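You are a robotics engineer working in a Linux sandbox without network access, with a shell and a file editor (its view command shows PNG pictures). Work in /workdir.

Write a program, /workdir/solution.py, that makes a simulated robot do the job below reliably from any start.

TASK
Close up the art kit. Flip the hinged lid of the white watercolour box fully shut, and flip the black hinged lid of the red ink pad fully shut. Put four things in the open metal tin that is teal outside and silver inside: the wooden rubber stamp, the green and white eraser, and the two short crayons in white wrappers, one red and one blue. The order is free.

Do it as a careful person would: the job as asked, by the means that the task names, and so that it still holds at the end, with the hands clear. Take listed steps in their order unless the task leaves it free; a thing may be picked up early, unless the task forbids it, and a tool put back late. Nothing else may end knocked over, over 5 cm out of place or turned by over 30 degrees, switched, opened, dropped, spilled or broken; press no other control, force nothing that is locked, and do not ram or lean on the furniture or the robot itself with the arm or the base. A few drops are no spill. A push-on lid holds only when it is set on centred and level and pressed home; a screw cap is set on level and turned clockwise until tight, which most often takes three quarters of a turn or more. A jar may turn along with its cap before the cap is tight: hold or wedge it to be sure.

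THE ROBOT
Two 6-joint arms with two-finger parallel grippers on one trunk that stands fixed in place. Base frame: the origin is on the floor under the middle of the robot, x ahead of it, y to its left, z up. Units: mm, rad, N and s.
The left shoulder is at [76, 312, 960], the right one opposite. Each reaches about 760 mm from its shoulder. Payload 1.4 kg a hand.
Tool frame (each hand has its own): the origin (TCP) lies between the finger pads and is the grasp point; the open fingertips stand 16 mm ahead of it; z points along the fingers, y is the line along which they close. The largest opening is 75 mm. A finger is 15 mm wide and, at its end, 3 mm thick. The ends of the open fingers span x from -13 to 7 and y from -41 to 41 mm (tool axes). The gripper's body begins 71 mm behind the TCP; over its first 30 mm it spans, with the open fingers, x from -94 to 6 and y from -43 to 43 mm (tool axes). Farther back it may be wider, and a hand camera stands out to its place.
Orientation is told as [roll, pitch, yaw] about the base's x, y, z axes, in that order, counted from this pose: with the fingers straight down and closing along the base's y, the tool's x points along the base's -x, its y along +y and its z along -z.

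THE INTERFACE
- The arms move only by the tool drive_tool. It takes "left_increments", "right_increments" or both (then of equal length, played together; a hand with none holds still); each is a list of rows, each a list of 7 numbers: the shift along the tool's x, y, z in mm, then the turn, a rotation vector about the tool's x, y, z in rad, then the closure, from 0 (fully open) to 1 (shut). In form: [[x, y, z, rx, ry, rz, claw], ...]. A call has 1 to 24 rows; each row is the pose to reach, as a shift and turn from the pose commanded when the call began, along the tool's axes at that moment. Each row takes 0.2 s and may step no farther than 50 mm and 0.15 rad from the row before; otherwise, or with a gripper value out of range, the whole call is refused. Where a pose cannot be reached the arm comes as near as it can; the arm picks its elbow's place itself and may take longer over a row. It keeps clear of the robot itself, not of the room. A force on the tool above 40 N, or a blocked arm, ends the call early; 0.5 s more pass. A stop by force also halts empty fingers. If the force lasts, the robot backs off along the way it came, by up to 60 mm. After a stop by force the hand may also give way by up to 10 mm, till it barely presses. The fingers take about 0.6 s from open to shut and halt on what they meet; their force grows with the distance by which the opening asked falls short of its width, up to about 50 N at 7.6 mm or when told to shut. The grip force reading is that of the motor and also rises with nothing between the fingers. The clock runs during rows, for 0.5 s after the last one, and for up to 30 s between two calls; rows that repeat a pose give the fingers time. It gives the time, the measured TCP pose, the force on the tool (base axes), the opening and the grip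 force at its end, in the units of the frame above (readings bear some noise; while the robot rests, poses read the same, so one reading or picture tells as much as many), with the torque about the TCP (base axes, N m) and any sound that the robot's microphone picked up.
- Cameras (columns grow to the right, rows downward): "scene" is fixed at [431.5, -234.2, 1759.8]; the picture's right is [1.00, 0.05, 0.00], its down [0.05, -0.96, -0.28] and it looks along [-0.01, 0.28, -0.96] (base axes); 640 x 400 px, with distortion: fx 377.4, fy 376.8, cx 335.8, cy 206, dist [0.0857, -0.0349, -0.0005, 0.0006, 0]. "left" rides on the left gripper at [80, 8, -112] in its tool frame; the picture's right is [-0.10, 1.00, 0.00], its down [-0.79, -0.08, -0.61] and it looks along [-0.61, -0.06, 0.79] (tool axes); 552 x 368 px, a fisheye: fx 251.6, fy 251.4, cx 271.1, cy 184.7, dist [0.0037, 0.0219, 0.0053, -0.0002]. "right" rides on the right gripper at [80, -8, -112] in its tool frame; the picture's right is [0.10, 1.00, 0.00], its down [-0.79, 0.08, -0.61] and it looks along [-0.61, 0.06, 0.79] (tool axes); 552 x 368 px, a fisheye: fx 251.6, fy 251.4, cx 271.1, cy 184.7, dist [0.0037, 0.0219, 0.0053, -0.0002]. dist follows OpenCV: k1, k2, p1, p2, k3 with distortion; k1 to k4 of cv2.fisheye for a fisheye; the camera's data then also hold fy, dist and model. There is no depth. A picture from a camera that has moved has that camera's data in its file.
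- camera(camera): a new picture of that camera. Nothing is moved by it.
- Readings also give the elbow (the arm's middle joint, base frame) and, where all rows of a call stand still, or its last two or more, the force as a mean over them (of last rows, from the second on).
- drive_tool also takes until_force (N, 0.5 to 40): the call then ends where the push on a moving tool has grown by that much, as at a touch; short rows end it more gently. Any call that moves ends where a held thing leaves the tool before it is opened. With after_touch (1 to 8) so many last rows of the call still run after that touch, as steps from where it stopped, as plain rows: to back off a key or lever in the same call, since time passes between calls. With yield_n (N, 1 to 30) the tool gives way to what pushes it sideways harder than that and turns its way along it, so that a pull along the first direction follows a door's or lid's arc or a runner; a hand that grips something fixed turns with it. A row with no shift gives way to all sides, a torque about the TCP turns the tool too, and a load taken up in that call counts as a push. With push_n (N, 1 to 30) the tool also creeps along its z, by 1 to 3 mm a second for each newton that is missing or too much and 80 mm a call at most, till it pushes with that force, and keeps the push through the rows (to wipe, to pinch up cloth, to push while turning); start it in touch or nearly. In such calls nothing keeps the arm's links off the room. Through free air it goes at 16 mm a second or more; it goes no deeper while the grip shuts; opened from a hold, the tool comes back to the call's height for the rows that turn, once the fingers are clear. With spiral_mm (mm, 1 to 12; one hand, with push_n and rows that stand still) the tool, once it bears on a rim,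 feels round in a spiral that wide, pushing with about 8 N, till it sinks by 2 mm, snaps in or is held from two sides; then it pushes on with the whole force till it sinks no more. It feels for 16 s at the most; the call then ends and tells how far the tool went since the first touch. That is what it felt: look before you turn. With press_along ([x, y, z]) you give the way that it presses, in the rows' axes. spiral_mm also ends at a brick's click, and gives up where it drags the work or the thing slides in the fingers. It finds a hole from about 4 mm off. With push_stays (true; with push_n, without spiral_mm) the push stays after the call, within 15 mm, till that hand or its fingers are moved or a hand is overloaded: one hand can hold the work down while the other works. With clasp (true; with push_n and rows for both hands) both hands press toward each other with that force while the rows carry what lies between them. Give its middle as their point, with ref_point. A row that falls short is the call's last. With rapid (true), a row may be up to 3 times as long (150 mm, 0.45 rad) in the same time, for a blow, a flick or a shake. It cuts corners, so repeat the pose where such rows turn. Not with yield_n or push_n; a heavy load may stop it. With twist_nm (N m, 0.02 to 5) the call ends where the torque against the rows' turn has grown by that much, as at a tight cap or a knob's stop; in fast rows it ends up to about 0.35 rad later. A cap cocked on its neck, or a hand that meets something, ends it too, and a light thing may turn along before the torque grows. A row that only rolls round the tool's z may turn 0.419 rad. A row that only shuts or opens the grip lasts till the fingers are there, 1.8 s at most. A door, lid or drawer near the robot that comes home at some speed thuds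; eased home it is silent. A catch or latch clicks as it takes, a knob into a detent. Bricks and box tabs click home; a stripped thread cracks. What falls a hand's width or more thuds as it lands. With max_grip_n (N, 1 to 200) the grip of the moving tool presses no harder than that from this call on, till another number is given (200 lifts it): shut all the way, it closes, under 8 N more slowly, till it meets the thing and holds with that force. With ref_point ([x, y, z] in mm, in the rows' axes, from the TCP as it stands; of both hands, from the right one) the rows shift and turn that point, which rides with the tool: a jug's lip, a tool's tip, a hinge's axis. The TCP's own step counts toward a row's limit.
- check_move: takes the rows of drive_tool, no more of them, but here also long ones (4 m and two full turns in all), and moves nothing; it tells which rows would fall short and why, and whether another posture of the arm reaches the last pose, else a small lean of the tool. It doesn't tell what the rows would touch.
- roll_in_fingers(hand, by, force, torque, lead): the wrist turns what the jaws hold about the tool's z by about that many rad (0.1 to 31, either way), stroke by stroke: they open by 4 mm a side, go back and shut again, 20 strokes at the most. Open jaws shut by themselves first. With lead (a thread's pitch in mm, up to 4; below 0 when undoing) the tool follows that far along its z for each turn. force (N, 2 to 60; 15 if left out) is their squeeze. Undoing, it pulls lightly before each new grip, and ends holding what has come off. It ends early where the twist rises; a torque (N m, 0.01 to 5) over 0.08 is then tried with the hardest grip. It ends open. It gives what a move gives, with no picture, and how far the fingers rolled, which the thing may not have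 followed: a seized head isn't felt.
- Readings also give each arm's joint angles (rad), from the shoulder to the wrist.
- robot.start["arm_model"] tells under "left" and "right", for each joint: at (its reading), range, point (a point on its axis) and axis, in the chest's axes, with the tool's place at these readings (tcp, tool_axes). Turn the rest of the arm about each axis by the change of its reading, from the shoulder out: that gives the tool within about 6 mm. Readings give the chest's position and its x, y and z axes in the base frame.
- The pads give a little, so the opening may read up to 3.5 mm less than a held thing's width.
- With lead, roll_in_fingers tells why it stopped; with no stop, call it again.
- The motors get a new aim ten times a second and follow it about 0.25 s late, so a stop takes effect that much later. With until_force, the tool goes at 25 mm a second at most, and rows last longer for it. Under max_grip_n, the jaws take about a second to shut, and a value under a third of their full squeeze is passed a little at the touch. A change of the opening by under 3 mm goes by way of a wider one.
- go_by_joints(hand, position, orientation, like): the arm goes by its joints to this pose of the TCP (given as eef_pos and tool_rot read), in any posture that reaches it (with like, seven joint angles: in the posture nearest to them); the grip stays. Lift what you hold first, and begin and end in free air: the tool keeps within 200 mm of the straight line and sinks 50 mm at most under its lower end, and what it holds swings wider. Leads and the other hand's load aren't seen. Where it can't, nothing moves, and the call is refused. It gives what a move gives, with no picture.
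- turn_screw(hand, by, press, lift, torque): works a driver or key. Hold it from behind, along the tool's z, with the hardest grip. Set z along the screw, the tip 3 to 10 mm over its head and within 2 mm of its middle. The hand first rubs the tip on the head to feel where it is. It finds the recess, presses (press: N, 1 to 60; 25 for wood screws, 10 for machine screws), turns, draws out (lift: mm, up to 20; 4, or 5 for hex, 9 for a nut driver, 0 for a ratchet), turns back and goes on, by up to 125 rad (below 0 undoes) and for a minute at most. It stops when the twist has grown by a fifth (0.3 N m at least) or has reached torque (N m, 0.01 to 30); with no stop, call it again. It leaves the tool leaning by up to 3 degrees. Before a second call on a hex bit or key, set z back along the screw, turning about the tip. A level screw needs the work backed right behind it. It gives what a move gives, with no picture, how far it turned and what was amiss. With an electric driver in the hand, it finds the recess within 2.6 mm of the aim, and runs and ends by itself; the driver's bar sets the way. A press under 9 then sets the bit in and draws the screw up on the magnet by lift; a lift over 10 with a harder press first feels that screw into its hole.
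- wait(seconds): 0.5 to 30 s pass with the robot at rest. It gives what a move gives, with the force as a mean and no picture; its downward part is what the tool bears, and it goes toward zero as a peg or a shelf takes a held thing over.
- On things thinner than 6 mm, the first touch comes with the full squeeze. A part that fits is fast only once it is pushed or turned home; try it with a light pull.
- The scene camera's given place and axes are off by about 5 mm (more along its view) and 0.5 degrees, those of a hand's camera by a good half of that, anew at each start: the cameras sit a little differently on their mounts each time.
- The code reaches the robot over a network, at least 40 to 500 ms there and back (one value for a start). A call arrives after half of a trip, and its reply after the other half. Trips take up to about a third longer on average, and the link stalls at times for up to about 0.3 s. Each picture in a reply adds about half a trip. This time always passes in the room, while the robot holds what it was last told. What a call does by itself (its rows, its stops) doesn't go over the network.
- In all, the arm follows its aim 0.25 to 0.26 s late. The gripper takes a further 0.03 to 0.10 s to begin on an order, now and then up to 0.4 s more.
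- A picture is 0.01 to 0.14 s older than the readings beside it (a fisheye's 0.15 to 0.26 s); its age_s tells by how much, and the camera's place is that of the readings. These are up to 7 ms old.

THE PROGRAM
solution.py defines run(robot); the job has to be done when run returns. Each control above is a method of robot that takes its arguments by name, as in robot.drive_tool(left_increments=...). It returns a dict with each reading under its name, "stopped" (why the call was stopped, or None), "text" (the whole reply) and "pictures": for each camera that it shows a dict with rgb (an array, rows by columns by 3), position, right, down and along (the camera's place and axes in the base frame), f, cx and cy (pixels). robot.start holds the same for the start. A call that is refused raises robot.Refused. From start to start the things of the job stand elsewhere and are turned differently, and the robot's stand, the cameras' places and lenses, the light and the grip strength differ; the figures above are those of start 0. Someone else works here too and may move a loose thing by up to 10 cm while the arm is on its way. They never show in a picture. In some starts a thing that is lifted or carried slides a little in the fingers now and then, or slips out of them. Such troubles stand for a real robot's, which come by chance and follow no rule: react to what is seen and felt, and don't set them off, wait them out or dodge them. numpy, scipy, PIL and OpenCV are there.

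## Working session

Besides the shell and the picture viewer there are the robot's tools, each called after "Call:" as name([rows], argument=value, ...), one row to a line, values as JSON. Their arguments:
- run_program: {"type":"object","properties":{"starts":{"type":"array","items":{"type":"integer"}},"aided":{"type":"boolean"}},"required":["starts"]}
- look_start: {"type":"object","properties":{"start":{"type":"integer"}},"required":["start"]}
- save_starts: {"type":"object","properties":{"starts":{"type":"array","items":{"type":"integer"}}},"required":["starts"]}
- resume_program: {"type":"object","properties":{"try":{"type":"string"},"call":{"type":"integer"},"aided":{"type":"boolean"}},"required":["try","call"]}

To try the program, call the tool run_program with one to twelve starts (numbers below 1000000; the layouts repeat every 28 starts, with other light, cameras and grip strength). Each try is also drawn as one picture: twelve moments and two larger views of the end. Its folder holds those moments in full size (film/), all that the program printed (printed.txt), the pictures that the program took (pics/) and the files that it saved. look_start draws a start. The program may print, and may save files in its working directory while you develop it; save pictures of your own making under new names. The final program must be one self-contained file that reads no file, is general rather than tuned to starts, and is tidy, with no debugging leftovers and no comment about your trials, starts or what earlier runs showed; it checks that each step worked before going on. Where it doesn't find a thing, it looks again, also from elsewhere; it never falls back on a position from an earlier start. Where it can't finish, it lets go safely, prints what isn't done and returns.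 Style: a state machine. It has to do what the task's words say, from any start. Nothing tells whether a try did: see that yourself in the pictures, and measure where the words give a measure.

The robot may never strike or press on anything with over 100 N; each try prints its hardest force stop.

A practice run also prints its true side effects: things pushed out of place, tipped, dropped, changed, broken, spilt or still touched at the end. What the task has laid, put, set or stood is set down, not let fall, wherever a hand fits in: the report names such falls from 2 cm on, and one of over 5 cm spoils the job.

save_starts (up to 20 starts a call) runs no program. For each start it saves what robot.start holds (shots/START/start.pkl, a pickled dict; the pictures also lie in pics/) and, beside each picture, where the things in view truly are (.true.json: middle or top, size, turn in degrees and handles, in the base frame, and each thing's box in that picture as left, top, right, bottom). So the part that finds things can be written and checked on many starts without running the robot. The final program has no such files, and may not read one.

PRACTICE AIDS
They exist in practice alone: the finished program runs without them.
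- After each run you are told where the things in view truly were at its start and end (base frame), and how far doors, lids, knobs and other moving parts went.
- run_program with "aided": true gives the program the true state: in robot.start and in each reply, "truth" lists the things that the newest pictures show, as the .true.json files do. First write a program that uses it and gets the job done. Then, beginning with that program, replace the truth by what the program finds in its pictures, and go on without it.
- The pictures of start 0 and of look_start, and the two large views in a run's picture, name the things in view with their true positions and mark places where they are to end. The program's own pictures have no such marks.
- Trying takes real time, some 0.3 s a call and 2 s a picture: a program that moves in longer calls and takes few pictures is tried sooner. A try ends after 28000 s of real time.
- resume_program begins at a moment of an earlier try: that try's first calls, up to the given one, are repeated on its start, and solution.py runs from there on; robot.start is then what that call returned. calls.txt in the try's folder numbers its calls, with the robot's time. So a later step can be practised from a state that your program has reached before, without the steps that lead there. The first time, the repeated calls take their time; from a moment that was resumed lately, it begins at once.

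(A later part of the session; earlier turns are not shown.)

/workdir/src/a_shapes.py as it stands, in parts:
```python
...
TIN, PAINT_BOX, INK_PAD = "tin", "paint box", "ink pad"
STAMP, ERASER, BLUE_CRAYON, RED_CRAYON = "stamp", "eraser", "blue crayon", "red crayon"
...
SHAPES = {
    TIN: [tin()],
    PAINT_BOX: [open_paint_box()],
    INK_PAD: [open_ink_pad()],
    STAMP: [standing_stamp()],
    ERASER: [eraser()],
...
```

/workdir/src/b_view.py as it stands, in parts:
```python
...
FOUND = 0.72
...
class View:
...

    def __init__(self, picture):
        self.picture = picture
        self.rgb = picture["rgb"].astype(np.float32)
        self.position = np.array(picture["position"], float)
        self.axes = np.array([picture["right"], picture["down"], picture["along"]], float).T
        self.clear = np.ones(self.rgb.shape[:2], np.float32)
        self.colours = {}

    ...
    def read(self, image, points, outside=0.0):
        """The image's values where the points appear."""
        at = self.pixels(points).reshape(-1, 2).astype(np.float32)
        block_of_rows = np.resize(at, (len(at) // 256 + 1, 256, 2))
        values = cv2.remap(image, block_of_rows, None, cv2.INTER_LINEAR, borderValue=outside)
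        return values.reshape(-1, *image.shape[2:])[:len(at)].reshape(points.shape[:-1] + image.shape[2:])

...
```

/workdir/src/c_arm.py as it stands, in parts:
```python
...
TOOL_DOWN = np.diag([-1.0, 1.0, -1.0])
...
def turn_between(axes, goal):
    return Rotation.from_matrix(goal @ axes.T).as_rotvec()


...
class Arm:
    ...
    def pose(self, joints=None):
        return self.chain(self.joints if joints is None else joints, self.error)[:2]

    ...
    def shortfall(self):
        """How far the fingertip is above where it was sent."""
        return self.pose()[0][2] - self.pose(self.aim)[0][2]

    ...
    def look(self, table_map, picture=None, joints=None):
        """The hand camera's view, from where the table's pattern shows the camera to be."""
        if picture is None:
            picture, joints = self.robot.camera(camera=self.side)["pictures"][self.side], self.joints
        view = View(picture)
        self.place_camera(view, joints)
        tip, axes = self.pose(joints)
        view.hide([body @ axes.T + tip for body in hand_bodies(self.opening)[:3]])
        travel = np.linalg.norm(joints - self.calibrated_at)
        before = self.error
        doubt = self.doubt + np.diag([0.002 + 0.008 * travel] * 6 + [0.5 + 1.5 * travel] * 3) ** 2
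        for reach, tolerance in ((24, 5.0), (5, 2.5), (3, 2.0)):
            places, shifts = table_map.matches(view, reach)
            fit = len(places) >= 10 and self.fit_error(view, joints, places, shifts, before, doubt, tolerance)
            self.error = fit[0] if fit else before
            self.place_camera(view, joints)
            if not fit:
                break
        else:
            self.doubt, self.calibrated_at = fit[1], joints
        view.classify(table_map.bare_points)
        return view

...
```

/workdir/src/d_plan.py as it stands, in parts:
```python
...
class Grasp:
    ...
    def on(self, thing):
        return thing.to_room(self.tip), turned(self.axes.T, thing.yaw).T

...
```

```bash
        return [thing for name, thing in self.known.items() if name != self.name]

    def surfaces(self, name, step):
        """The spots on which the named thing may rest, surface by surface, the table first."""
        table = grid(*(np.arange(low, high, step) for low, high in WORK_AREA), TABLE_Z)
        raised = []
        if name != TIN and name not in SHUT_SHAPES:
            tops = [(self.known[box], self.known[box].shape.solids[0][1]) for box in self.shut]
            if TIN in self.known:
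                tops.append((self.known[TIN], np.r_[TIN_INSIDE, TIN_FLOOR]))
            for thing, corner in tops:
                covered = np.all(np.abs(thing.to_own(table)[:, :2]) < corner[:2], axis=1)
                raised.append(table[covered] + corner[2] * UP)
                table = table[~covered]
        return [table, *raised]

    def find(self, view, name, radius=None):
        """Looks for the thing, within `radius` of its last place if that is given, and notes where it is."""
        fits = []
        for shape in SHAPES[name]:
            for level, spots in enumerate(self.surfaces(name, shape.step)):
                if radius:
                    spots = spots[np.linalg.norm(spots[:, :2] - self.known[name].foot[:2], axis=1) < radius]
                fits.append(view.match(shape, spots, on_table=level == 0))
        best = max(filter(None, fits), key=lambda fit: fit.score, default=None)
        if best is None or best.score < FOUND:
            return False
        self.known[name] = best
        return True

    def find_again(self, view, name):
        return name in self.known and (self.find(view, name, 25) or self.find(view, name, 130))

    def missing(self):
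        needed = [self.name] if self.name in SHUT_SHAPES else [TIN, self.name]
        return [name for name in needed if name not in self.known]

    def arms_by_distance(self):
        foot = self.known[self.name].foot
        return sorted(self.arms, key=lambda arm: np.linalg.norm(foot[:2] - arm.pivots[0, :2]))

    def look_at(self, point, axes, opening=None):
        """Backs the hand off from the point along the fingers, to travel height, and looks."""
        tip = point - axes[:, 2] * (point[2] - TRAVEL_Z) / axes[2, 2]
        self.arm.rise(TRAVEL_Z - 10)
        self.arm.move((tip, axes), opening=opening)
        return self.arm.look(self.map)

    def holds(self):
        return self.held is not None and abs(self.arm.opening - self.held.grip.width) < 5.5

    # States

    def survey(self):
        """With the arms out of the way, finds everything in the scene picture and takes up the next job."""
        for arm in self.arms:
            arm.park()
        view = View(self.robot.camera(camera="scene")["pictures"]["scene"])
        first, self.map = self.map is None, TableMap(view)
        if first:
            for arm in self.arms:
                arm.look(self.map, self.robot.start["pictures"][arm.side], arm.calibrated_at)
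        for name in (TIN, *JOBS):
            if name in self.shut or (name in self.known and self.find(view, name, 25)):
                continue
            if not self.find(view, name) and name not in self.pushed and not self.in_tin(name):
                self.known.pop(name, None)
        left = [name for name in JOBS if not self.is_done(name) and self.attempts[name] < MAX_ATTEMPTS]
        if not left:
            return self.finish
        self.name = min(left, key=lambda name: self.attempts[name] // 3)
        self.attempts[self.name] += 1
        return self.search if self.missing() else self.choose

    def search(self):
        """Looks over the table with the hand cameras for what the scene picture does not show."""
        self.attempts[self.name] += 1
        for self.arm in self.arms:
            side = np.sign(self.arm.pivots[0, 1])
            for x, y in ((400, 470), (560, 430), (560, 230), (400, 230), (400, 20), (540, 20)):
                point = np.array([x, side * y, TABLE_Z - 50])
                view = self.look_at(point, attitude(self.arm.bearing(point), -0.3), FULL_OPENING)
                for name in self.missing():
                    self.find(view, name)
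                if not self.missing():
                    self.arm.park()
                    return self.survey if self.is_done(self.name) else self.choose
            self.arm.park()
        raise Setback("not seen")

    def choose(self):
        """Gives the job to the nearer arm that can do it."""
        for self.arm in self.arms_by_distance():
            if self.plan():
                return self.view_box if self.name in SHUT_SHAPES else self.view_thing
        raise Setback("out of both arms' reach")

    def plan(self):
        thing = self.known[self.name]
        if self.name in SHUT_SHAPES:
            self.sweep = plan_sweep(self.arm, thing, self.obstacles())
            return self.sweep is not None
        self.grasp = plan_grasp(self.arm, thing, self.known[TIN], self.obstacles())
        return self.grasp is not None

    def check_place(self, view):
        """Finds the job's thing in a hand picture and plans anew; tells whether it is about where it was."""
        before = self.known[self.name]
        if not self.find_again(view, self.name) and self.name not in self.pushed:
            raise Setback("no longer where it was")
        if not self.plan():
            raise Setback("cannot be reached as it lies")
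        after = self.known[self.name]
        return np.linalg.norm(after.foot - before.foot) < 15 and np.cos(after.yaw - before.yaw) ** 2 > 0.9

    def view_box(self):
        """Looks at the open box from aslant, which also shows on which side the lid stands."""
        for _ in range(3):
            box = self.known[self.name]
            view = self.look_at(box.to_room([0, box.shape.lid.view_from, 0]), self.sweep[1], 0)
            if self.check_place(view):
                return self.flip_lid
        raise Setback("does not stay in place")

    def flip_lid(self):
        """Pushes the lid along its arc with the shut fingers and presses it home."""
        path, axes = self.sweep
        self.pushed.add(self.name)
        self.arm.move((np.r_[path[0, :2], TRAVEL_Z], axes), (path[0] + 25 * UP, axes), pace=20)
        self.arm.move((path[0], axes), pace=10)
        if self.arm.shortfall() > 9:
            raise Setback("the fingers did not get behind the lid")
        self.arm.move(*[(tip, axes) for tip in path[1:-2]], pace=8)
        height = self.arm.touch_down(path[-1], axes)
        self.arm.rise(path[-1, 2] + 30, pace=12)
        if abs(height) > 8:
            raise Setback(f"the fingers came to rest {height:.0f} mm from the shut lid's height")
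        return self.check_lid

    def check_lid(self):
        """A shut lid hides all the colour in the box."""
        box = self.known[self.name]
        view = self.look_at(box.foot, self.sweep[1])
        shut = Placed(SHUT_SHAPES[self.name], box.foot, box.yaw)
        half_x, half_y, _ = shut.shape.solids[0][1]
        tray = box.to_room(grid(np.linspace(8 - half_x, half_x - 8, 20), np.linspace(5 - half_y, half_y - 5, 12), 12))
        if np.mean(view.read(view.colours["vivid"], tray) > 0.6) > 0.08 or self.find_again(view, self.name):
            raise Setback("its colours still show")
        self.known[self.name] = shut
        self.shut.add(self.name)
        return self.survey

    def view_thing(self):
        """Looks at the thing from travel height and again from just above, until both looks agree."""
        for _ in range(4):
            tip, axes = self.grasp.on(self.known[self.name])
            view = self.look_at(tip, axes, self.grasp.opening)
            if self.check_place(view):
                tip, axes = self.grasp.on(self.known[self.name])
                self.arm.move((np.r_[tip[:2], TRAVEL_Z], axes), (tip + 55 * UP, axes), opening=self.grasp.opening, pace=22)
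                if self.check_place(self.arm.look(self.map)):
                    if np.linalg.norm(turn_between(axes, self.grasp.on(self.known[self.name])[1])) < 0.35:
                        return self.grip
        raise Setback("does not stay in place")

    def grip(self):
        """Lowers the fingers round the thing, shuts them and lifts it."""
        thing = self.known[self.name]
        tip, axes = self.grasp.on(thing)
        self.arm.move((tip + 42 * UP, axes), opening=self.grasp.opening, pace=14)
        if thing.shape.grip.depth < thing.shape.grip.middle:
            self.arm.move((tip, axes), pace=10)
            height = self.arm.shortfall()
        else:
            height = self.arm.touch_down(tip, axes)
        if height > 9:
            raise Setback("the fingers met something on their way down")
        self.held = thing.shape
        self.arm.set_fingers(0)
        if not self.holds():
            raise Setback(f"the fingers shut to {self.arm.opening:.0f} mm")
        self.arm.rise(tip[2] + 25, pace=10)
        return self.carry

    def carry(self):
        """Takes the thing over a free place in the tin, and makes sure that the tin is still there."""
        self.arm.rise(TRAVEL_Z, pace=18)
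        for _ in range(3):
            tin_before = self.known[TIN]
            self.target = plan_setting(self.arm, self.held, self.grasp, tin_before, self.obstacles())
            if not self.holds() or self.target is None:
                raise Setback("no free place in the tin" if self.holds() else "slipped from the fingers")
            tip, axes = self.grasp.on(self.target)
            self.arm.move((np.r_[tip[:2], TRAVEL_Z], axes), pace=22)
            view = self.arm.look(self.map)
            if not self.find_again(view, TIN):
                raise Setback("the tin is no longer where it was")
            if np.linalg.norm(self.known[TIN].foot - tin_before.foot) < 6:
                return self.set_down
        raise Setback("the tin does not stay in place")

    def set_down(self):
        """Lowers the thing onto the tin's floor, lets go and sees that it lies there."""
        tip, axes = self.grasp.on(self.target)
        self.arm.move((np.r_[tip[:2], TRAVEL_Z], axes), (tip + 40 * UP, axes), pace=16)
        if self.arm.shortfall() > 10 or self.arm.touch_down(tip, axes) > 22:
            raise Setback("met something on the way into the tin")
        self.let_go()
        self.known[self.name] = self.target
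        view = self.look_at(self.target.foot, axes)
        if not self.find_again(view, self.name):
            del self.known[self.name]
        return self.survey

    def let_go(self):
        self.arm.set_fingers(self.held.grip.width + 14)
        self.held = None
        self.arm.rise(self.arm.pose()[0][2] + 35, pace=12)

    def recover(self):
        """After a setback: sets down what is still held where it was taken from, and starts afresh."""
        try:
            if self.held is not None and self.arm.opening > 3:
                tip, axes = self.grasp.on(self.known[self.name])
                if np.linalg.norm(self.arm.pose()[0][:2] - tip[:2]) > 20:
                    self.arm.rise(TRAVEL_Z, pace=18)
                    self.arm.move((np.r_[tip[:2], TRAVEL_Z], axes), pace=22)
                self.arm.touch_down(tip, axes)
                self.arm.set_fingers(max(self.grasp.opening, self.arm.opening + 10))
            self.held = None
        except Setback as setback:
            print(f"{self.name}: {setback}")
        return self.survey

    def finish(self):
        for name in JOBS:
            if not self.is_done(name):
                print(f"Not done: the {name} is not", "shut." if name in SHUT_SHAPES else "in the tin.")
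        if all(map(self.is_done, JOBS)):
            print("Both lids are shut and all four things are in the tin.")
        return None


def run(robot):
    Job(robot).run()
E
cat > dev/p1.py <<'E'
import sys,time,pickle; sys.path.insert(0,'dev')
exec(''.join(open(f'src/{f}.py').read() for f in('a_shapes','b_view','c_arm','d_plan','e_job')))
from t2 import truth
np.set_printoptions(precision=0,suppress=True,linewidth=220)
NAME={TIN:'pencil tin',PAINT_BOX:'box of watercolours',INK_PAD:'ink pad',STAMP:'rubber stamp',ERASER:'eraser',BLUE_CRAYON:'crayon',RED_CRAYON:'crayon'}
def tr(T,n):
    x=[t for t in T if t['name']==NAME[n] and 'centre' in t]
    if n==BLUE_CRAYON: x=[t for t in x if t['centre'][1]>50]
    if n==RED_CRAYON: x=[t for t in x if t['centre'][1]<50]
    return x[0] if x else None
class R: pass
def ang(ax):
    return np.degrees(Rotation.from_matrix(ax@TOOL_DOWN).as_euler('yxz'))
if __name__=='__main__':
  for s in map(int,sys.argv[1:]):
    r=R();r.start=pickle.load(open(f'shots/{s}/start.pkl','rb'));j=Job(r);T=truth(s);o=[]
    for n in SHAPES:
        t=tr(T,n)
        if t: j.known[n]=Placed(SHAPES[n][0],np.r_[t['centre'][:2],750.],np.radians(t['yaw']))
    for n in JOBS:
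        if n not in j.known: continue
        j.name=n;t0=time.time()
        try: j.choose()
        except Setback: o.append(n+' FAIL');continue
        th=j.known[n];dt=time.time()-t0
        if n in SHUT_SHAPES:
            p,ax=j.sweep;sw=p[:,None]+np.vstack(hand_bodies(0))@ax.T
            o.append(f"{n[:3]} {j.arm.side[0]} {ang(ax)} c{clearance(sw,j.obstacles()).min():.0f}/{th.distance(sw[0]):.0f} {dt:.0f}s");j.known[n]=Placed(SHUT_SHAPES[n],th.foot,th.yaw)
        else:
            g=j.grasp;pl=plan_setting(j.arm,th.shape,g,j.known[TIN],j.obstacles())
            h=Grasp(g.tip,g.axes,th.shape.grip.width+14).hand()
            o.append(f"{n[:3]} {j.arm.side[0]} {ang(g.on(th)[1])} s{g.tip[0]:.0f} o{g.opening} c{clearance(th.to_room(g.hand()),j.obstacles()):.0f}/{clearance(pl.to_room(h),j.obstacles()):.0f} {dt:.0f}s");j.known[n]=pl
    print(s,' | '.join(o),flush=True)
E
export OMP_NUM_THREADS=1 OPENBLAS_NUM_THREADS=1; time (timeout 500 python3 dev/p1.py $(seq 0 13) > /tmp/a 2>&1 & timeout 500 python3 dev/p1.py $(seq 14 27) >/tmp/b 2>&1; wait); cat /tmp/a /tmp/b
```

```text
0 sta l [-10.   0. -10.] s-2 o53 c20/22 2s | pai l [-20.   0.  -0.] c30/17 1s | blu l [-20.   0. -74.] s0 o36 c13/19 2s | ink r [-20.   0.  -0.] c30/17 1s | era r [-20.   0.  82.] s0 o50 c30/20 1s | red r [-10.   0.  51.] s-0 o36 c30/10 1s
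1 sta l [-10.   0.  -1.] s-3 o53 c30/20 1s | pai l [-20.   0.  -0.] c30/17 1s | blu l [-10.   0. -68.] s-0 o36 c30/15 2s | ink r [-20.   0.  -0.] c30/17 1s | era r [-10.   0.  95.] s-1 o50 c30/17 1s | red r [-10.   0.  70.] s0 o36 c30/16 1s
2 sta l [-10.   0. -17.] s-2 o53 c23/23 1s | pai l [-20.   0.  -0.] c30/17 1s | blu l [-10.   0. -43.] s0 o36 c30/19 1s | ink r [-20.   0.  -0.] c30/17 0s | era r [-10.   0. -38.] s-1 o50 c26/16 1s | red r [-10.   0. 105.] s0 o36 c26/9 2s
3 sta l [-10.   0.  -3.] s-3 o53 c30/21 2s | pai l [-20.   0.  -0.] c30/17 1s | blu l [-10.   0.  37.] s0 o36 c30/18 1s | ink r [-20.   0.  -0.] c30/17 1s | era r [-10.   0.  17.] s9 o38 c8/18 1s | red r [-10.   0. -55.] s0 o36 c30/9 2s
4 sta l [-10.   0.  -4.] s-0 o53 c30/21 1s | pai l [-20.   0.  -0.] c30/17 1s | blu l [-10.   0.  13.] s0 o36 c30/19 1s | ink r [-20.   0.  -0.] c30/17 1s | era r [-10.   0.  28.] s-1 o50 c30/18 1s | red r [-10.   0. 100.] s-0 o36 c30/18 2s
5 sta l [-10.   0.   1.] s-3 o53 c19/19 2s | pai l [-30.   0.  -0.] c30/19 1s | blu l [-20.   0.  88.] s-0 o36 c30/15 2s | ink r [-20.   0.  -0.] c30/17 1s | era r [-20.   8. -56.] s-0 o50 c28/8 1s | red r [-30.   0.  47.] s1 o36 c30/10 3s
6 sta l [-10.   0.   1.] s0 o53 c30/21 1s | pai l [-20.   0.  -0.] c30/17 1s | blu l [-10.   0.  12.] s0 o36 c30/19 1s | ink r [-20.   0.  -0.] c30/17 1s | era r [-10.   0. -24.] s1 o50 c23/16 1s | red r [-10.   0.  82.] s-0 o36 c30/21 2s
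7 sta l [-10.   0. -21.] s0 o53 c28/21 1s | pai l [-20.   0.  -0.] c30/17 0s | blu l [-30.   0. -80.] s-1 o24 c12/14 4s | ink r [-20.   0.  -0.] c30/17 1s | era r [-10.   8.  -4.] s-1 o50 c13/16 1s | red r [-10.   0. -80.] s-0 o36 c30/23 2s
8 sta l [-10.   0. -11.] s2 o53 c26/20 2s | pai l [-30.   0.  -0.] c30/19 1s | blu l [-10.   0.  40.] s-0 o36 c25/15 1s | ink r [-20.   0.  -0.] c30/17 1s | era r [-10.   0.  11.] s-1 o50 c15/6 1s | red r [-30.   0. -28.] s1 o36 c30/24 2s
9 sta l [-10.   0.   4.] s2 o53 c30/20 1s | pai l [-30.   0.  -0.] c30/19 1s | blu l [-10.   0. 106.] s-0 o36 c30/15 2s | ink r [-20.   0.  -0.] c30/17 1s | era r [-10.   0.  -0.] s1 o50 c30/6 1s | red r [-30.   0. -67.] s-1 o36 c30/12 3s
10 sta l [-10.   0.  21.] s3 o53 c19/21 1s | pai l [-20.   0.  -0.] c30/17 0s | blu l [-10.   0. -78.] s-0 o36 c30/18 2s | ink r [-20.   0.  -0.] c30/17 1s | era r [-10.   0. -46.] s-1 o50 c30/15 1s | red r [-10.  15.   5.] s0 o36 c12/16 1s
11 sta l [-10.   0. -21.] s-3 o53 c30/22 1s | pai l [-20.   0.  -0.] c30/17 1s | blu l [-10.   0.  58.] s0 o36 c30/7 2s | ink r [-20.   0.  -0.] c30/17 1s | era r [-10.   0. -53.] s-1 o50 c30/16 1s | red r [-10.   0.   2.] s0 o36 c30/16 1s
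12 sta l [-10.   0. -53.] s2 o53 c19/22 1s | pai l [-20.   0.  -0.] c30/17 1s | blu l [-10.   0.  76.] s0 o36 c30/7 2s | ink r [-20.   0.  -0.] c30/17 1s | era r [-20.   0.  74.] s-0 o50 c15/16 1s | red r [-10.   0. -81.] s0 o36 c30/20 1s
13 sta l [-10.   0.   7.] s3 o53 c12/22 1s | pai l [-20.   0.  -0.] c30/17 0s | blu l [-10.   0.  39.] s-0 o36 c30/18 1s | ink r [-20.   0.  -0.] c30/17 1s | era r [-10.   0. -36.] s1 o50 c17/16 1s | red r [-10.   0. -15.] s0 o36 c21/25 1s
14 sta l [-10.   0.   9.] s3 o53 c30/20 2s | pai l [-20.   0.  -0.] c30/17 1s | blu l [-10.   0.  53.] s0 o36 c30/15 1s | ink r [-20.   0.  -0.] c30/17 1s | era r [ 15.   0. -16.] s-3 o50 c15/15 1s | red r [-10.   0.  36.] s-0 o36 c29/20 1s
15 sta l [-10.   0.   2.] s2 o53 c30/22 2s | pai l [-30.   0.  -0.] c30/19 1s | blu l [-20.   0.  91.] s0 o36 c30/7 2s | ink r [-20.   0.  -0.] c30/17 1s | era r [-10.   0.  14.] s-1 o50 c30/17 1s | red r [-30. -15.  97.] s-21 o24 c12/16 3s
16 sta l [-10.   0.   3.] s-0 o53 c30/21 1s | pai l [-20.   0.  -0.] c30/17 1s | blu l [-10.   0.  71.] s-0 o36 c30/20 1s | ink r [-20.   0.  -0.] c30/17 1s | era r [-10.   0.  74.] s-1 o50 c20/21 1s | red r [-30.   0.  83.] s-11 o36 c15/16 1s
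17 sta l [-10.   0. -13.] s-3 o53 c30/22 2s | pai l [-20.   0.  -0.] c30/17 1s | blu l [-10.   0. -61.] s-0 o36 c30/18 2s | ink r [-20.   0.  -0.] c30/17 1s | era r [-10.   0.  57.] s-1 o50 c30/16 1s | red r [-10.  -8.  99.] s0 o24 c13/23 1s
18 sta l [-10.   0. -16.] s3 o53 c25/20 1s | pai l [-20.   0.  -0.] c30/17 1s | blu l [-10.   0. -42.] s0 o36 c25/16 1s | ink r [-20.   0.  -0.] c30/17 1s | era r [-20.   0. -36.] s0 o50 c30/22 1s | red r [-20.   0. -51.] s0 o36 c30/5 2s
19 sta l [-10.   0. -19.] s3 o53 c30/20 1s | pai l [-20.   0.  -0.] c30/17 1s | blu l [-10.   0.  78.] s-0 o36 c17/15 2s | ink r [-20.   0.  -0.] c30/17 1s | era r [-10.   0.  34.] s-1 o50 c22/21 1s | red r [-10.   0.  49.] s0 o36 c30/19 1s
20 sta l [-10.   0.  -3.] s2 o53 c30/21 1s | pai l [-30.   0.  -0.] c30/19 1s | blu l [-10.   0.  -3.] s0 o36 c30/11 1s | ink r [-20.   0.  -0.] c30/17 1s | era r [-20.   0.  27.] s0 o50 c13/16 1s | red r [-20.   0.  17.] s-0 o36 c30/12 2s
21 sta l [-10.   0. -18.] s-2 o53 c30/21 2s | pai l [-20.   0.  -0.] c30/17 1s | blu l [-10.   0.  93.] s-0 o36 c30/18 2s | ink r [-20.   0.  -0.] c30/17 0s | era r [-10.   8.  -2.] s1 o38 c15/19 1s | red r [-10.   0.  78.] s-0 o36 c30/19 3s
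22 sta l [-10.   0.   0.] s-3 o53 c25/23 2s | pai l [-20.   0.  -0.] c30/17 1s | blu l [-10.   0.  -1.] s0 o36 c30/19 1s | ink r [-20.   0.  -0.] c30/17 1s | era r [-20.   0.  85.] s-0 o50 c20/18 1s | red r [-10.   0.  84.] s-0 o36 c30/9 1s
23 sta l [-10.   0. -15.] s0 o53 c30/23 1s | pai l [-20.   0.  -0.] c30/17 1s | blu l [-10.   0.   2.] s0 o36 c30/19 1s | ink r [-20.   0.  -0.] c30/17 1s | era r [-20.   0. -34.] s-0 o50 c18/13 1s | red r [-10.   0.   5.] s-0 o36 c13/8 1s
24 sta l [-10.   0.   5.] s-3 o53 c30/21 1s | pai l [-20.   0.  -0.] c30/17 1s | blu l [-10.   0.  16.] s0 o36 c30/18 1s | ink r [-20.   0.  -0.] c30/17 1s | era r [-10.   0. -53.] s1 o50 c15/23 1s | red r [-10.   0.  97.] s0 o36 c30/9 2s
25 sta l [-10.  -0. -19.] s3 o53 c28/23 1s | pai l [-20.   0.  -0.] c30/17 1s | blu l [-10.   0.  21.] s-0 o36 c30/19 1s | ink r [-20.   0.  -0.] c30/17 1s | era r [-10.   0.  20.] s-1 o50 c26/20 1s | red r [-10.   0. -68.] s0 o36 c30/9 2s
26 sta l [-10.   0.  -6.] s2 o53 c19/22 2s | pai l [-20.   0.  -0.] c30/17 0s | blu l [-20.   0. -57.] s-0 o36 c22/14 2s | ink r [-20.   0.  -0.] c30/17 1s | era r [-10.   0.   3.] s-1 o50 c30/28 1s | red r [-10.  15.  18.] s0 o36 c14/18 1s
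27 sta l [-10.   0. -22.] s-0 o53 c30/21 1s | pai l [-20.   0.  -0.] c30/17 0s | blu l [-10.   0. -35.] s0 o36 c30/19 1s | ink r [-20.   0.  -0.] c30/17 1s | era r [-30.   8.  32.] s1 o50 c16/16 1s | red r [-10.   0. -42.] s0 o36 c30/19 1s
real	1m54.727s
user	3m33.638s
sys	0m9.652s
```

```bash
cd /workdir; cat > src/z_debug.py <<'E'


# ---- development logging
import pickle as _pk, time as _time, traceback as _tb
np.set_printoptions(precision=1, suppress=True, linewidth=200)
_LOG = {"views": [], "finds": [], "replies": []}
_TN = {TIN: 'pencil tin', PAINT_BOX: 'box of watercolours', INK_PAD: 'ink pad', STAMP: 'rubber stamp', ERASER: 'eraser', BLUE_CRAYON: 'crayon', RED_CRAYON: 'crayon'}
_S = {"truth": [], "job": None, "inl": None, "n": 0}


class _Robot:
    def __init__(s, r): s.r = r; s.start = r.start; s.Refused = r.Refused
    def __getattr__(s, k):
        f = getattr(s.r, k)
        def g(**kw):
            o = f(**kw); _S["n"] += 1
            if o.get("truth") and k == "camera": _S["truth"] = o["truth"]
            _LOG["replies"].append((k, kw, {a: b for a, b in o.items() if a != "pictures"}))
            for l in o["text"].split("\n"):
                if "heard" in l: print("   ", l)
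            return o
        return g


def _wrap(cls, name):
    def deco(w):
        f = getattr(cls, name)
        def g(*a, **k): return w(f, *a, **k)
        g.__name__ = name
        setattr(cls, name, g)
    return deco


@_wrap(Arm, "fit_error")
def _(f, s, view, joints, places, shifts, *a):
    o = f(s, view, joints, places, shifts, *a)
    _S["inl"] = (len(places), round(float(np.median(np.linalg.norm(shifts, axis=1))), 1), bool(o))
    return o


@_wrap(Arm, "look")
def _(f, s, m, picture=None, joints=None):
    q = s.joints if joints is None else joints
    p0, R0 = s.pose(q); _S["inl"] = None; e0 = s.error
    v = f(s, m, picture, joints); p1, R1 = s.pose(q)
    pa, Ra = s.pose(s.aim)
    print(f"  look#{_S['n']} {s.side[0]} tip {p1} moved {p1 - p0} {np.degrees(turn_between(R0, R1))} servo {s.pose()[0] - pa} {_S['inl']}", "" if e0 is not s.error else "NOT CALIBRATED")
    _LOG["views"].append(dict(cam=s.side, picture=v.picture, position=v.position, axes=v.axes, joints=q, error=s.error, e0=e0, opening=s.opening, truth=_S["truth"], n=_S["n"], name=_S["job"].name, state=_S.get("state")))
    return v


@_wrap(TableMap, "__init__")
def _(f, s, v):
    f(s, v)
    _LOG["views"].append(dict(cam="scene", picture=v.picture, position=v.position, axes=v.axes, truth=_S["truth"], n=_S["n"], name=_S["job"].name, state="survey"))


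@_wrap(View, "match")
def _(f, s, *a, **k):
    o = f(s, *a, **k)
    if o: _S["best"] = max(_S.get("best", 0), o.score)
    return o


@_wrap(Job, "find")
def _(f, s, view, name, radius=None):
    _S["best"] = 0; old = s.known.get(name)
    ok = f(s, view, name, radius); t = ""
    if ok:
        k = s.known[name]
        c = [x for x in _S["truth"] if x["name"] == _TN[name] and "centre" in x]
        if c:
            c = min(c, key=lambda x: np.linalg.norm(x["centre"][:2] - k.foot[:2]))
            t = f"true-diff {k.foot[:2] - c['centre'][:2]} {(np.degrees(k.yaw) - c['yaw'] + 180) % 360 - 180:.0f} tilt {c.get('tilt')}"
        _LOG["finds"].append((len(_LOG["views"]) - 1, name, SHAPES[name].index(k.shape), k.foot, k.yaw, k.score))
        if view.picture["model"] == "fisheye" or old is None or np.linalg.norm(old.foot - k.foot) > 1.5:
            print(f"    {name} r{radius} {k.score:.2f} {k.foot} {np.degrees(k.yaw):.0f} {t}")
    else:
        print(f"    {name} r{radius} NOT FOUND {_S['best']:.2f}")
    return ok


@_wrap(Arm, "touch_down")
def _(f, s, tip, axes):
    o = f(s, tip, axes); print(f"  touch {o:.1f} short {s.shortfall():.1f} xy {s.pose()[0][:2] - tip[:2]} F {s.reply[s.side + '_ft_force']}"); return o


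@_wrap(Arm, "set_fingers")
def _(f, s, o):
    f(s, o); print(f"  fingers {o} -> {s.opening} {s.reply[s.side + '_grip_force']} N z {s.pose()[0][2]:.1f}")


for _n in "survey search choose view_box flip_lid check_lid view_thing grip carry set_down recover finish".split():
    if hasattr(Job, _n):
        @_wrap(Job, _n)
        def _(f, s, _n=_n):
            _S["job"] = s; _S["state"] = _n
            x = f"open {s.arm.opening}" if _n in ("carry", "set_down") else ""
            if _n == "grip": x = f"{np.degrees(Rotation.from_matrix(s.grasp.on(s.known[s.name])[1] @ TOOL_DOWN).as_euler('yxz'))} {s.grasp.tip} {s.grasp.opening}"
            print(f"[{_S['n']}] t={max(a.reply['t'] for a in s.arms):.0f} cpu={_time.process_time():.0f} {_n} {s.name} {x}")
            return f(s)

_run = run


def run(robot):
    try:
        _run(_Robot(robot))
    except Exception:
        print(_tb.format_exc())
    _LOG["start"] = robot.start
    _pk.dump(_LOG, open("log.pkl", "wb"))
E
cat > build.sh <<'E'
#!/bin/sh
cd /workdir
cat src/a_shapes.py src/b_view.py src/c_arm.py src/d_plan.py src/e_job.py > solution.py
cp solution.py dev/core.py
[ "$1" = final ] || cat src/z_debug.py >> solution.py
python3 -c "import ast;ast.parse(open('solution.py').read())" && wc -l solution.py
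E
chmod +x build.sh; ./build.sh
```

```text
1157 solution.py
```

Call:
run_program(starts=[0], aided=true)

```text
start 0: the program ran to its end; ended at 1348 s after 606 calls; force stops 0; side effects: none; picture: runs/008_start0/film.png
truly, at the start (base frame, mm): paint box lid middle [579.0, 320.0, 792.0], turned to 95.0 degrees (shut 0.0, open 180.0); ink pad lid middle [580.0, -208.0, 793.0], turned to 100.1 degrees (shut 0.0, open 180.0); rubber stamp middle [401.0, 211.0, 784.0], turned -70.0 degrees; tin top [471.0, 34.0, 754.0], turned 85.0 degrees; eraser middle [587.0, -163.0, 756.0], turned 82.0 degrees; crayon middle [464.0, 340.0, 754.0], turned -74.0 degrees; crayon middle [417.0, -234.0, 754.0], turned 51.0 degrees; pencil tin middle [471.0, 34.0, 778.0], turned 85.0 degrees; box of watercolours middle [536.0, 320.0, 756.0], turned -90.0 degrees; ink pad middle [580.0, -256.0, 756.0], turned 0.0 degrees
truly, at the end (base frame, mm): paint box lid middle [537.0, 320.0, 764.0], turned to -0.0 degrees (shut 0.0, open 180.0); ink pad lid middle [586.0, -237.0, 773.0], turned to 147.1 degrees (shut 0.0, open 180.0); rubber stamp middle [420.0, 210.0, 784.0], turned -71.0 degrees; tin top [472.0, 36.0, 754.0], turned 85.0 degrees; eraser middle [419.0, -24.0, 760.0], turned -5.0 degrees; crayon middle [448.0, 115.0, 758.0], turned -6.0 degrees; crayon middle [428.0, 39.0, 758.0], turned 40.0 degrees; box of watercolours middle [537.0, 320.0, 756.0], turned -90.0 degrees
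truly, parts that move: paint box lid turns from 0 (shut) to 180 (open) degrees: 95 at the start, -0 to 95 on the way, -0 at the end; ink pad lid turns from 0 (shut) to 180 (open) degrees: 100.1 at the start, 100.1 to 147.1 on the way, 147.1 at the end; swatch book cover turns from 0 (shut) to 185 (open) degrees: -0 at the start, -0 to -0 on the way, -0 at the end
on r25 0.98 [ 387.5 -169.8  750. ] 51 true-diff [3.5 4.2] 0 tilt 72
  look#570 r tip [ 389.1 -167.9  806.7] moved [0.1 0.5 0.6] [ 0.  -0.1  0.1] servo [ 1.8  1.9 -0.1] (137, 0.6, True) 
    red crayon r25 0.98 [ 387.8 -169.6  750. ] 51 true-diff [3.8 4.4] 0 tilt 72
[570] t=1248 cpu=269 grip red crayon [-10.    0.   51.1] [-0.5  0.   1.2] 36
  touch -4.3 short 6.7 xy [-0.6  0.7] F [-2.2, 0.0, 7.9]
  fingers 0 -> 7.0 27.7 N z 746.8
[576] t=1260 cpu=269 carry red crayon open 7.0
  look#579 r tip [436.4  40.4 866.4] moved [ 3.1 -0.3 -2.2] [-0.2 -0.2 -0.2] servo [1.7 0.5 0.7] (234, 0.6, True) 
    tin r25 0.92 [477.9  37.  750. ] 266 true-diff [4.9 4. ] -179 tilt 0
[579] t=1266 cpu=271 set_down red crayon open 6.8
  touch -4.8 short 12.2 xy [0.3 2.6] F [2.8, 3.3, 7.3]
  fingers 22 -> 21.8 0.0 N z 750.4
  look#589 r tip [416.   26.8 867. ] moved [ 0.7 -0.2 -1.1] [ 0.  -0.1  0. ] servo [-1.3 -0.6  0. ] (221, 0.8, True) 
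    red crayon r25 0.88 [432.   43.6 754. ] 40 true-diff [4.  4.6] 0 tilt 78
[589] t=1280 cpu=272 survey red crayon 
    tin r25 0.97 [475.6  39.9 750. ] 85 
    blue crayon r25 NOT FOUND 0.00
    blue crayon rNone NOT FOUND 0.00
    eraser r25 0.98 [400.4 -19.2 754. ] 175 true-diff [-18.6   4.8] -180 tilt 0
    red crayon r25 NOT FOUND 0.00
    red crayon rNone 0.75 [667.3  38.5 750. ] 268 true-diff [219.3 -76.5] -86 tilt 147
[592] t=1288 cpu=279 choose red crayon 
[592] t=1288 cpu=285 view_thing red crayon 
  look#595 l tip [636.5 113.4 870.2] moved [7.5 6.9 0.9] [ 0.  -0.7  0.4] servo [1.4 1.2 1.3] (144, 0.8, True) 
    red crayon r25 NOT FOUND 0.00
    red crayon r130 NOT FOUND 0.59
red crayon: no longer where it was
[595] t=1310 cpu=286 recover red crayon 
[595] t=1310 cpu=286 survey red crayon 
    blue crayon r25 NOT FOUND 0.00
    blue crayon rNone NOT FOUND 0.00
    eraser r25 0.98 [422.5 -20.7 754. ] -3 true-diff [3.5 3.3] 2 tilt 0
[598] t=1320 cpu=289 choose red crayon 
[598] t=1320 cpu=294 view_thing red crayon 
  look#601 l tip [628.3 104.8 869.4] moved [ 0.3  0.1 -0.1] [-0.   0.1 -0. ] servo [ 0.8 -0.3  1.5] (140, 0.9, True) 
    red crayon r25 NOT FOUND 0.00
    red crayon r130 NOT FOUND 0.58
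red crayon: no longer where it was
[601] t=1337 cpu=295 recover red crayon 
[601] t=1337 cpu=295 survey red crayon 
    blue crayon r25 NOT FOUND 0.00
    blue crayon rNone NOT FOUND 0.00
[605] t=1348 cpu=298 finish red crayon 
Not done: the stamp is not in the tin.
Not done: the ink pad is not shut.
Not done: the red crayon is not in the tin.
```

```bash
cd /workdir; head -150 runs/008_start0/printed.txt | cut -c1-190
```

```text
[0] t=0 cpu=1 survey None 
  look#3 l tip [255.  472.2 967.2] moved [ 4.2 -5.2 -2.4] [-3.  -0.2  3.1] servo [1.8 0.5 2. ] (166, 0.5, True) 
  look#3 r tip [261.9 -95.5 993.9] moved [ 7.2 -1.6 -6.6] [-2.5 -0.2 -1.2] servo [ 1.4 -1.5  1.3] (345, 0.8, True) 
    tin rNone 0.97 [474.6  38.4 750. ] 265 
    stamp rNone 0.94 [404.2 216.9 750. ] 111 true-diff [3.2 5.9] -179 tilt 0
    paint box rNone 0.88 [539.  322.7 750. ] 270 true-diff [3.  2.7] 0 tilt 0
    blue crayon rNone 0.91 [466.1 347.8 750. ] 287 true-diff [2.1 7.8] 1 tilt 0
    ink pad rNone 1.00 [ 584.7 -251.1  750. ] 180 
    eraser rNone 0.95 [ 590.4 -157.4  750. ] 82 true-diff [3.4 5.6] -0 tilt 0
    red crayon rNone 0.96 [ 419.3 -231.1  750. ] 50 true-diff [2.3 2.9] -1 tilt 0
[3] t=8 cpu=8 choose stamp 
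[3] t=8 cpu=9 view_thing stamp 
  look#5 l tip [385.3 230.5 874.6] moved [-4.3 10.1  3.3] [ 0.7  0.4 -0.1] servo [4.1 0.6 3.4] (347, 0.5, True) 
    stamp r25 0.99 [404.3 214.9 750. ] 288 true-diff [3.3 3.9] -2 tilt 0
  look#7 l tip [402.8 217.  835.2] moved [ 0.1  0.9 -0.2] [ 0.1 -0.   0.1] servo [1.6 0.6 1.4] (187, 0.5, True) 
    stamp r25 0.99 [403.9 214.8 750. ] 109 true-diff [2.9 3.8] 179 tilt 0
[7] t=24 cpu=13 grip stamp [-10.    0.  -11.3] [ 1.6  2.8 29. ] 53
  fingers 0 -> 21.4 19.0 N z 777.5
[11] t=33 cpu=13 carry stamp open 21.4
  look#14 l tip [429.4 107.1 867.5] moved [-1.3  1.3 -0.2] [ 0.4  0.2 -0.1] servo [-1.6  1.8 -0.3] (146, 0.6, True) 
    tin r25 NOT FOUND 0.00
    tin r130 0.76 [442.2  39.6 750. ] 266 true-diff [-28.8   5.6] -179 tilt 0
  look#16 l tip [398.6 104.3 868.1] moved [-0.9 -0.7 -1. ] [ 0.1  0.3 -0. ] servo [1.2 0.9 1.1] (138, 0.8, True) 
    tin r25 NOT FOUND 0.69
    tin r130 NOT FOUND 0.71
stamp: the tin is no longer where it was
[16] t=40 cpu=15 recover stamp 
  touch -3.4 short 7.6 xy [1.8 1.9] F [-1.1, -0.4, 5.7]
  fingers 53 -> 53.4 0.1 N z 768.5
[22] t=50 cpu=15 survey stamp 
    tin r25 0.97 [474.5  38.4 750. ] 85 
    stamp r25 0.95 [410.  217.2 750. ] 111 true-diff [4.  5.2] -179 tilt 0
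[25] t=55 cpu=16 choose stamp 
[25] t=55 cpu=18 view_thing stamp 
  look#27 l tip [392.2 219.4 867.3] moved [ 2.4 -0.7  0.9] [-0.5 -0.5 -0. ] servo [-1.4 -0.2 -1.6] (294, 0.5, True) 
    stamp r25 0.99 [409.4 215.8 750. ] 108 true-diff [3.4 3.8] 178 tilt 0
  look#29 l tip [404.4 217.1 835.3] moved [0.2 1.  0.3] [-0.   0.   0.1] servo [-2.  -0.3  1. ] (184, 0.5, True) 
    stamp r25 0.99 [409.2 215.8 750. ] 109 true-diff [3.2 3.8] 179 tilt 0
[29] t=65 cpu=22 grip stamp [-10.    0.  -11.3] [ 1.6  2.8 29. ] 53
  fingers 0 -> 21.4 20.0 N z 777.7
[33] t=75 cpu=22 carry stamp open 21.4
  look#36 l tip [431.8 103.9 865.1] moved [-1.2  0.8 -1.5] [ 0.4  0.1 -0. ] servo [ 0.8 -0.9 -1.3] (142, 0.6, True) 
    tin r25 NOT FOUND 0.00
    tin r130 0.74 [418.5  44.8 750. ] 264 true-diff [-52.5  10.8] 179 tilt 0
  look#38 l tip [379.4 110.4 868. ] moved [ 0.7 -0.3  0.1] [-0.1 -0.1  0. ] servo [ 1.  -0.6 -0.1] (118, 0.6, True) 
    tin r25 NOT FOUND 0.65
    tin r130 NOT FOUND 0.68
stamp: the tin is no longer where it was
[38] t=82 cpu=24 recover stamp 
  touch -3.1 short 1.9 xy [0.8 1.3] F [2.0, -0.2, 5.0]
  fingers 53 -> 53.4 0.0 N z 773.2
[42] t=90 cpu=24 survey stamp 
    tin r25 0.75 [436.   64.4 750. ] 42 
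    stamp r25 0.94 [412.  215.7 750. ] 291 true-diff [3.  5.7] 2 tilt 0
[45] t=95 cpu=25 choose stamp 
[45] t=95 cpu=26 view_thing stamp 
  look#48 l tip [379.9 246.  865.4] moved [ 1.3  0.6 -0.7] [ 0.1 -0.1 -0.1] servo [ 1.1  1.4 -1.9] (78, 0.4, True) 
    stamp r25 0.99 [410.9 215.1 750. ] 291 true-diff [1.9 5.1] 2 tilt 0
  look#50 l tip [417.  212.7 834.6] moved [ 0.1 -0.4 -0.7] [-0.   0.  -0.1] servo [0.9 2.1 0.7] (62, 0.4, True) 
    stamp r25 0.99 [411.  214.6 750. ] 112 true-diff [2.  4.6] -177 tilt 0
[50] t=107 cpu=30 grip stamp [-30.   0. -38.] [-5.6 -3.2 29.6] 53
  fingers 0 -> 21.8 19.1 N z 775.8
[54] t=116 cpu=30 carry stamp open 21.8
  look#57 l tip [363.   56.5 862.2] moved [-2.1  1.2 -1. ] [ 0.1  0.3 -0.2] servo [-1.1  1.4 -4.7] (46, 0.8, True) 
    tin r25 0.82 [458.2  61.  750. ] 176 true-diff [-12.8  27. ] 91 tilt 0
  look#59 l tip [403.9 105.1 867. ] moved [-1.9 -2.5  0.1] [-0.4 -0.  -0.3] servo [-2.1 -0.6 -1.1] (83, 0.6, True) 
    tin r25 0.90 [470.9  42.8 750. ] 85 true-diff [-0.1  8.8] -0 tilt 0
  look#61 l tip [434.5 104.3 865.2] moved [-0.3  0.3  0.9] [-0.1 -0.1 -0. ] servo [-2.9 -0.5 -3.7] (90, 0.6, True) 
    tin r25 0.90 [473.4  36.4 750. ] 265 true-diff [2.4 2.4] -180 tilt 0
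stamp: the tin does not stay in place
[61] t=126 cpu=32 recover stamp 
  touch -3.9 short 7.1 xy [3.2 0.4] F [-2.6, -0.3, 6.6]
  fingers 53 -> 52.7 0.0 N z 768.0
[66] t=135 cpu=32 survey stamp 
    tin r25 0.97 [474.6  38.6 750. ] 265 
    stamp r25 0.94 [415.6 216.8 750. ] 110 true-diff [3.6 5.8] -179 tilt 0
[70] t=143 cpu=33 choose paint box 
[70] t=143 cpu=34 view_box paint box 
  look#72 l tip [495.  324.  870.9] moved [-0.  -0.2  2.2] [-0.4 -0.   0.5] servo [-1.2  1.8  0.7] (399, 0.6, True) 
    paint box r25 0.96 [537.6 323.9 750. ] 270 true-diff [1.6 3.9] 0 tilt 0
[72] t=149 cpu=36 flip_lid paint box 
    heard: thud
  touch 1.0 short 6.0 xy [1.2 1.4] F [0.2, -1.4, 5.4]
[78] t=164 cpu=36 check_lid paint box 
  look#81 l tip [495.1 322.4 864.9] moved [ 0.4 -1.9 -1. ] [-0.   0.1 -0.3] servo [ 0.1  0.5 -2.2] (448, 0.6, True) 
    paint box r25 NOT FOUND 0.00
    paint box r130 NOT FOUND 0.00
[81] t=167 cpu=37 survey paint box 
[84] t=172 cpu=38 choose blue crayon 
[84] t=172 cpu=39 view_thing blue crayon 
  look#87 l tip [461.1 394.8 867.5] moved [6.9 6.3 0.5] [ 0.5 -0.3  0.2] servo [ 0.3  1.1 -1. ] (309, 0.6, True) 
    blue crayon r25 1.00 [467.  343.1 750. ] 287 true-diff [3.  3.1] 1 tilt 0
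  look#89 l tip [469.7 343.3 807.6] moved [ 0.5 -1.6  0.3] [ 0.2  0.1 -0.1] servo [2.4 1.4 1. ] (200, 0.5, True) 
    blue crayon r25 1.00 [467.5 343.4 750. ] 286 true-diff [3.5 3.4] 0 tilt 0
[89] t=188 cpu=45 grip blue crayon [-10.    0.  -73.8] [-0.5  0.   1.2] 24
  touch 1.2 short 6.2 xy [0.4 1.3] F [0.0, -1.2, 5.9]
  fingers 0 -> 7.0 20.5 N z 752.5
[94] t=198 cpu=45 carry blue crayon open 7.0
  look#97 l tip [429.4 105.  868.3] moved [-5.1  3.  -1. ] [0.4 0.3 0.1] servo [-0.3 -0.7  1.3] (120, 0.6, True) 
    tin r25 NOT FOUND 0.00
    tin r130 0.73 [484.7  65.  750. ] 215 true-diff [13.7 31. ] 130 tilt 0
  look#99 l tip [405.6  66.  866.5] moved [-3.8 -1.7 -0.9] [ 0.1  0.3 -0.2] servo [ 0.1 -0.5 -0.6] (253, 0.5, True) 
    tin r25 NOT FOUND 0.70
    tin r130 0.82 [419.2  46.2 750. ] 265 true-diff [-51.8  12.2] -180 tilt 0
  look#101 l tip [384.  109.3 869.4] moved [2.5 0.4 0.5] [-0.  -0.4 -0.1] servo [ 2.6 -0.9  0.9] (129, 0.6, True) 
    tin r25 NOT FOUND 0.00
    tin r130 0.78 [457.   59.9 750. ] 351 true-diff [-14.   25.9] -94 tilt 0
blue crayon: the tin does not stay in place
[101] t=212 cpu=50 recover blue crayon 
  touch -0.2 short 4.8 xy [1. 1.] F [-1.7, -0.6, 3.7]
  fingers 24 -> 24.0 0.0 N z 751.8
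[105] t=223 cpu=50 survey blue crayon 
    tin r25 0.98 [474.6  38.4 750. ] 85 
    blue crayon r25 0.90 [468.6 346.3 750. ] 287 true-diff [2.6 6.3] 1 tilt 18
[109] t=231 cpu=51 choose blue crayon 
[109] t=231 cpu=53 view_thing blue crayon 
  look#112 l tip [467.4 368.9 873.1] moved [4.6 1.6 3.2] [-0.4 -0.2  0.4] servo [0.3 0.8 2. ] (289, 0.5, True) 
    blue crayon r25 1.00 [469.3 342.7 750. ] 286 true-diff [3.3 2.7] 0 tilt 18
  look#114 l tip [469.8 342.6 805.5] moved [ 0.5 -1.2 -0.2] [-0.1 -0.2 -0.2] servo [ 0.1  0.7 -0.5] (196, 0.4, True) 
    blue crayon r25 1.00 [469.8 342.5 750. ] 286 true-diff [3.8 2.5] 0 tilt 18
[114] t=247 cpu=58 grip blue crayon [-10.    0.  -73.8] [-0.5  0.   1.2] 24
  touch 1.9 short 6.9 xy [1.1 0.6] F [1.8, 0.1, 5.9]
  fingers 0 -> 6.6 42.7 N z 753.6
[119] t=258 cpu=58 carry blue crayon open 6.6
  look#122 l tip [433.3 104.9 864.3] moved [-1.8  1.4 -2.4] [0.7 0.1 0. ] servo [ 0.3  1.  -1.3] (118, 0.6, True) 
    tin r25 NOT FOUND 0.00
    tin r130 0.72 [462.4  92.6 750. ] 354 true-diff [-8.6 58.6] -91 tilt 0
  look#124 l tip [407.4 143.  867.1] moved [-0.5 -1.3  0.1] [ 0.2 -0.1 -0.2] servo [ 0.4 -0.2 -1. ] (146, 0.6, True) 
    tin r25 NOT FOUND 0.67
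    tin r130 NOT FOUND 0.66
blue crayon: the tin is no longer where it was
[124] t=266 cpu=61 recover blue crayon 
  touch 0.9 short 5.9 xy [-0.4 -0.1] F [-0.9, -0.6, 4.4]
  fingers 24 -> 23.6 0.2 N z 751.8
[128] t=276 cpu=61 survey blue crayon 
    tin r25 0.78 [481.   83.8 750. ] 218 
    blue crayon r25 0.92 [467.5 345.  750. ] 285 true-diff [2.5 7. ] -1 tilt 72
[132] t=285 cpu=62 choose blue crayon 
[132] t=285 cpu=63 view_thing blue crayon 
  look#135 l tip [464.1 365.5 869.9] moved [1.8 0.9 2.3] [-0.3 -0.5  0.5] servo [ 0.3 -0.7 -0.4] (279, 0.5, True) 
    blue crayon r25 1.00 [467.8 340.9 750. ] 286 true-diff [2.8 2.9] 0 tilt 72
  look#137 l tip [468.7 342.9 804.4] moved [-0.3  0.  -1.3] [-0.  0. -0.] servo [ 1.3  1.5 -0.5] (199, 0.6, True) 
    blue crayon r25 1.00 [468.4 341.  750. ] 286 true-diff [3.4 3. ] -0 tilt 72
[137] t=300 cpu=69 grip blue crayon [-10.    0.  -74.2] [-0.5  0.   1.2] 24
  touch 0.8 short 5.8 xy [-0.1  1.1] F [-0.9, 0.4, 5.8]
  fingers 0 -> 7.0 21.2 N z 752.2
[142] t=311 cpu=69 carry blue crayon open 7.0
  look#145 l tip [401.2  84.  864.8] moved [-5.1  1.2 -1. ] [ 0.3  0.4 -0.2] servo [ 0.8  0.1 -2.2] (265, 0.4, True) 
    tin r25 NOT FOUND 0.70
    tin r130 0.85 [470.5  16.8 750. ] 84 true-diff [ -0.5 -17.2] -1 tilt 0
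```

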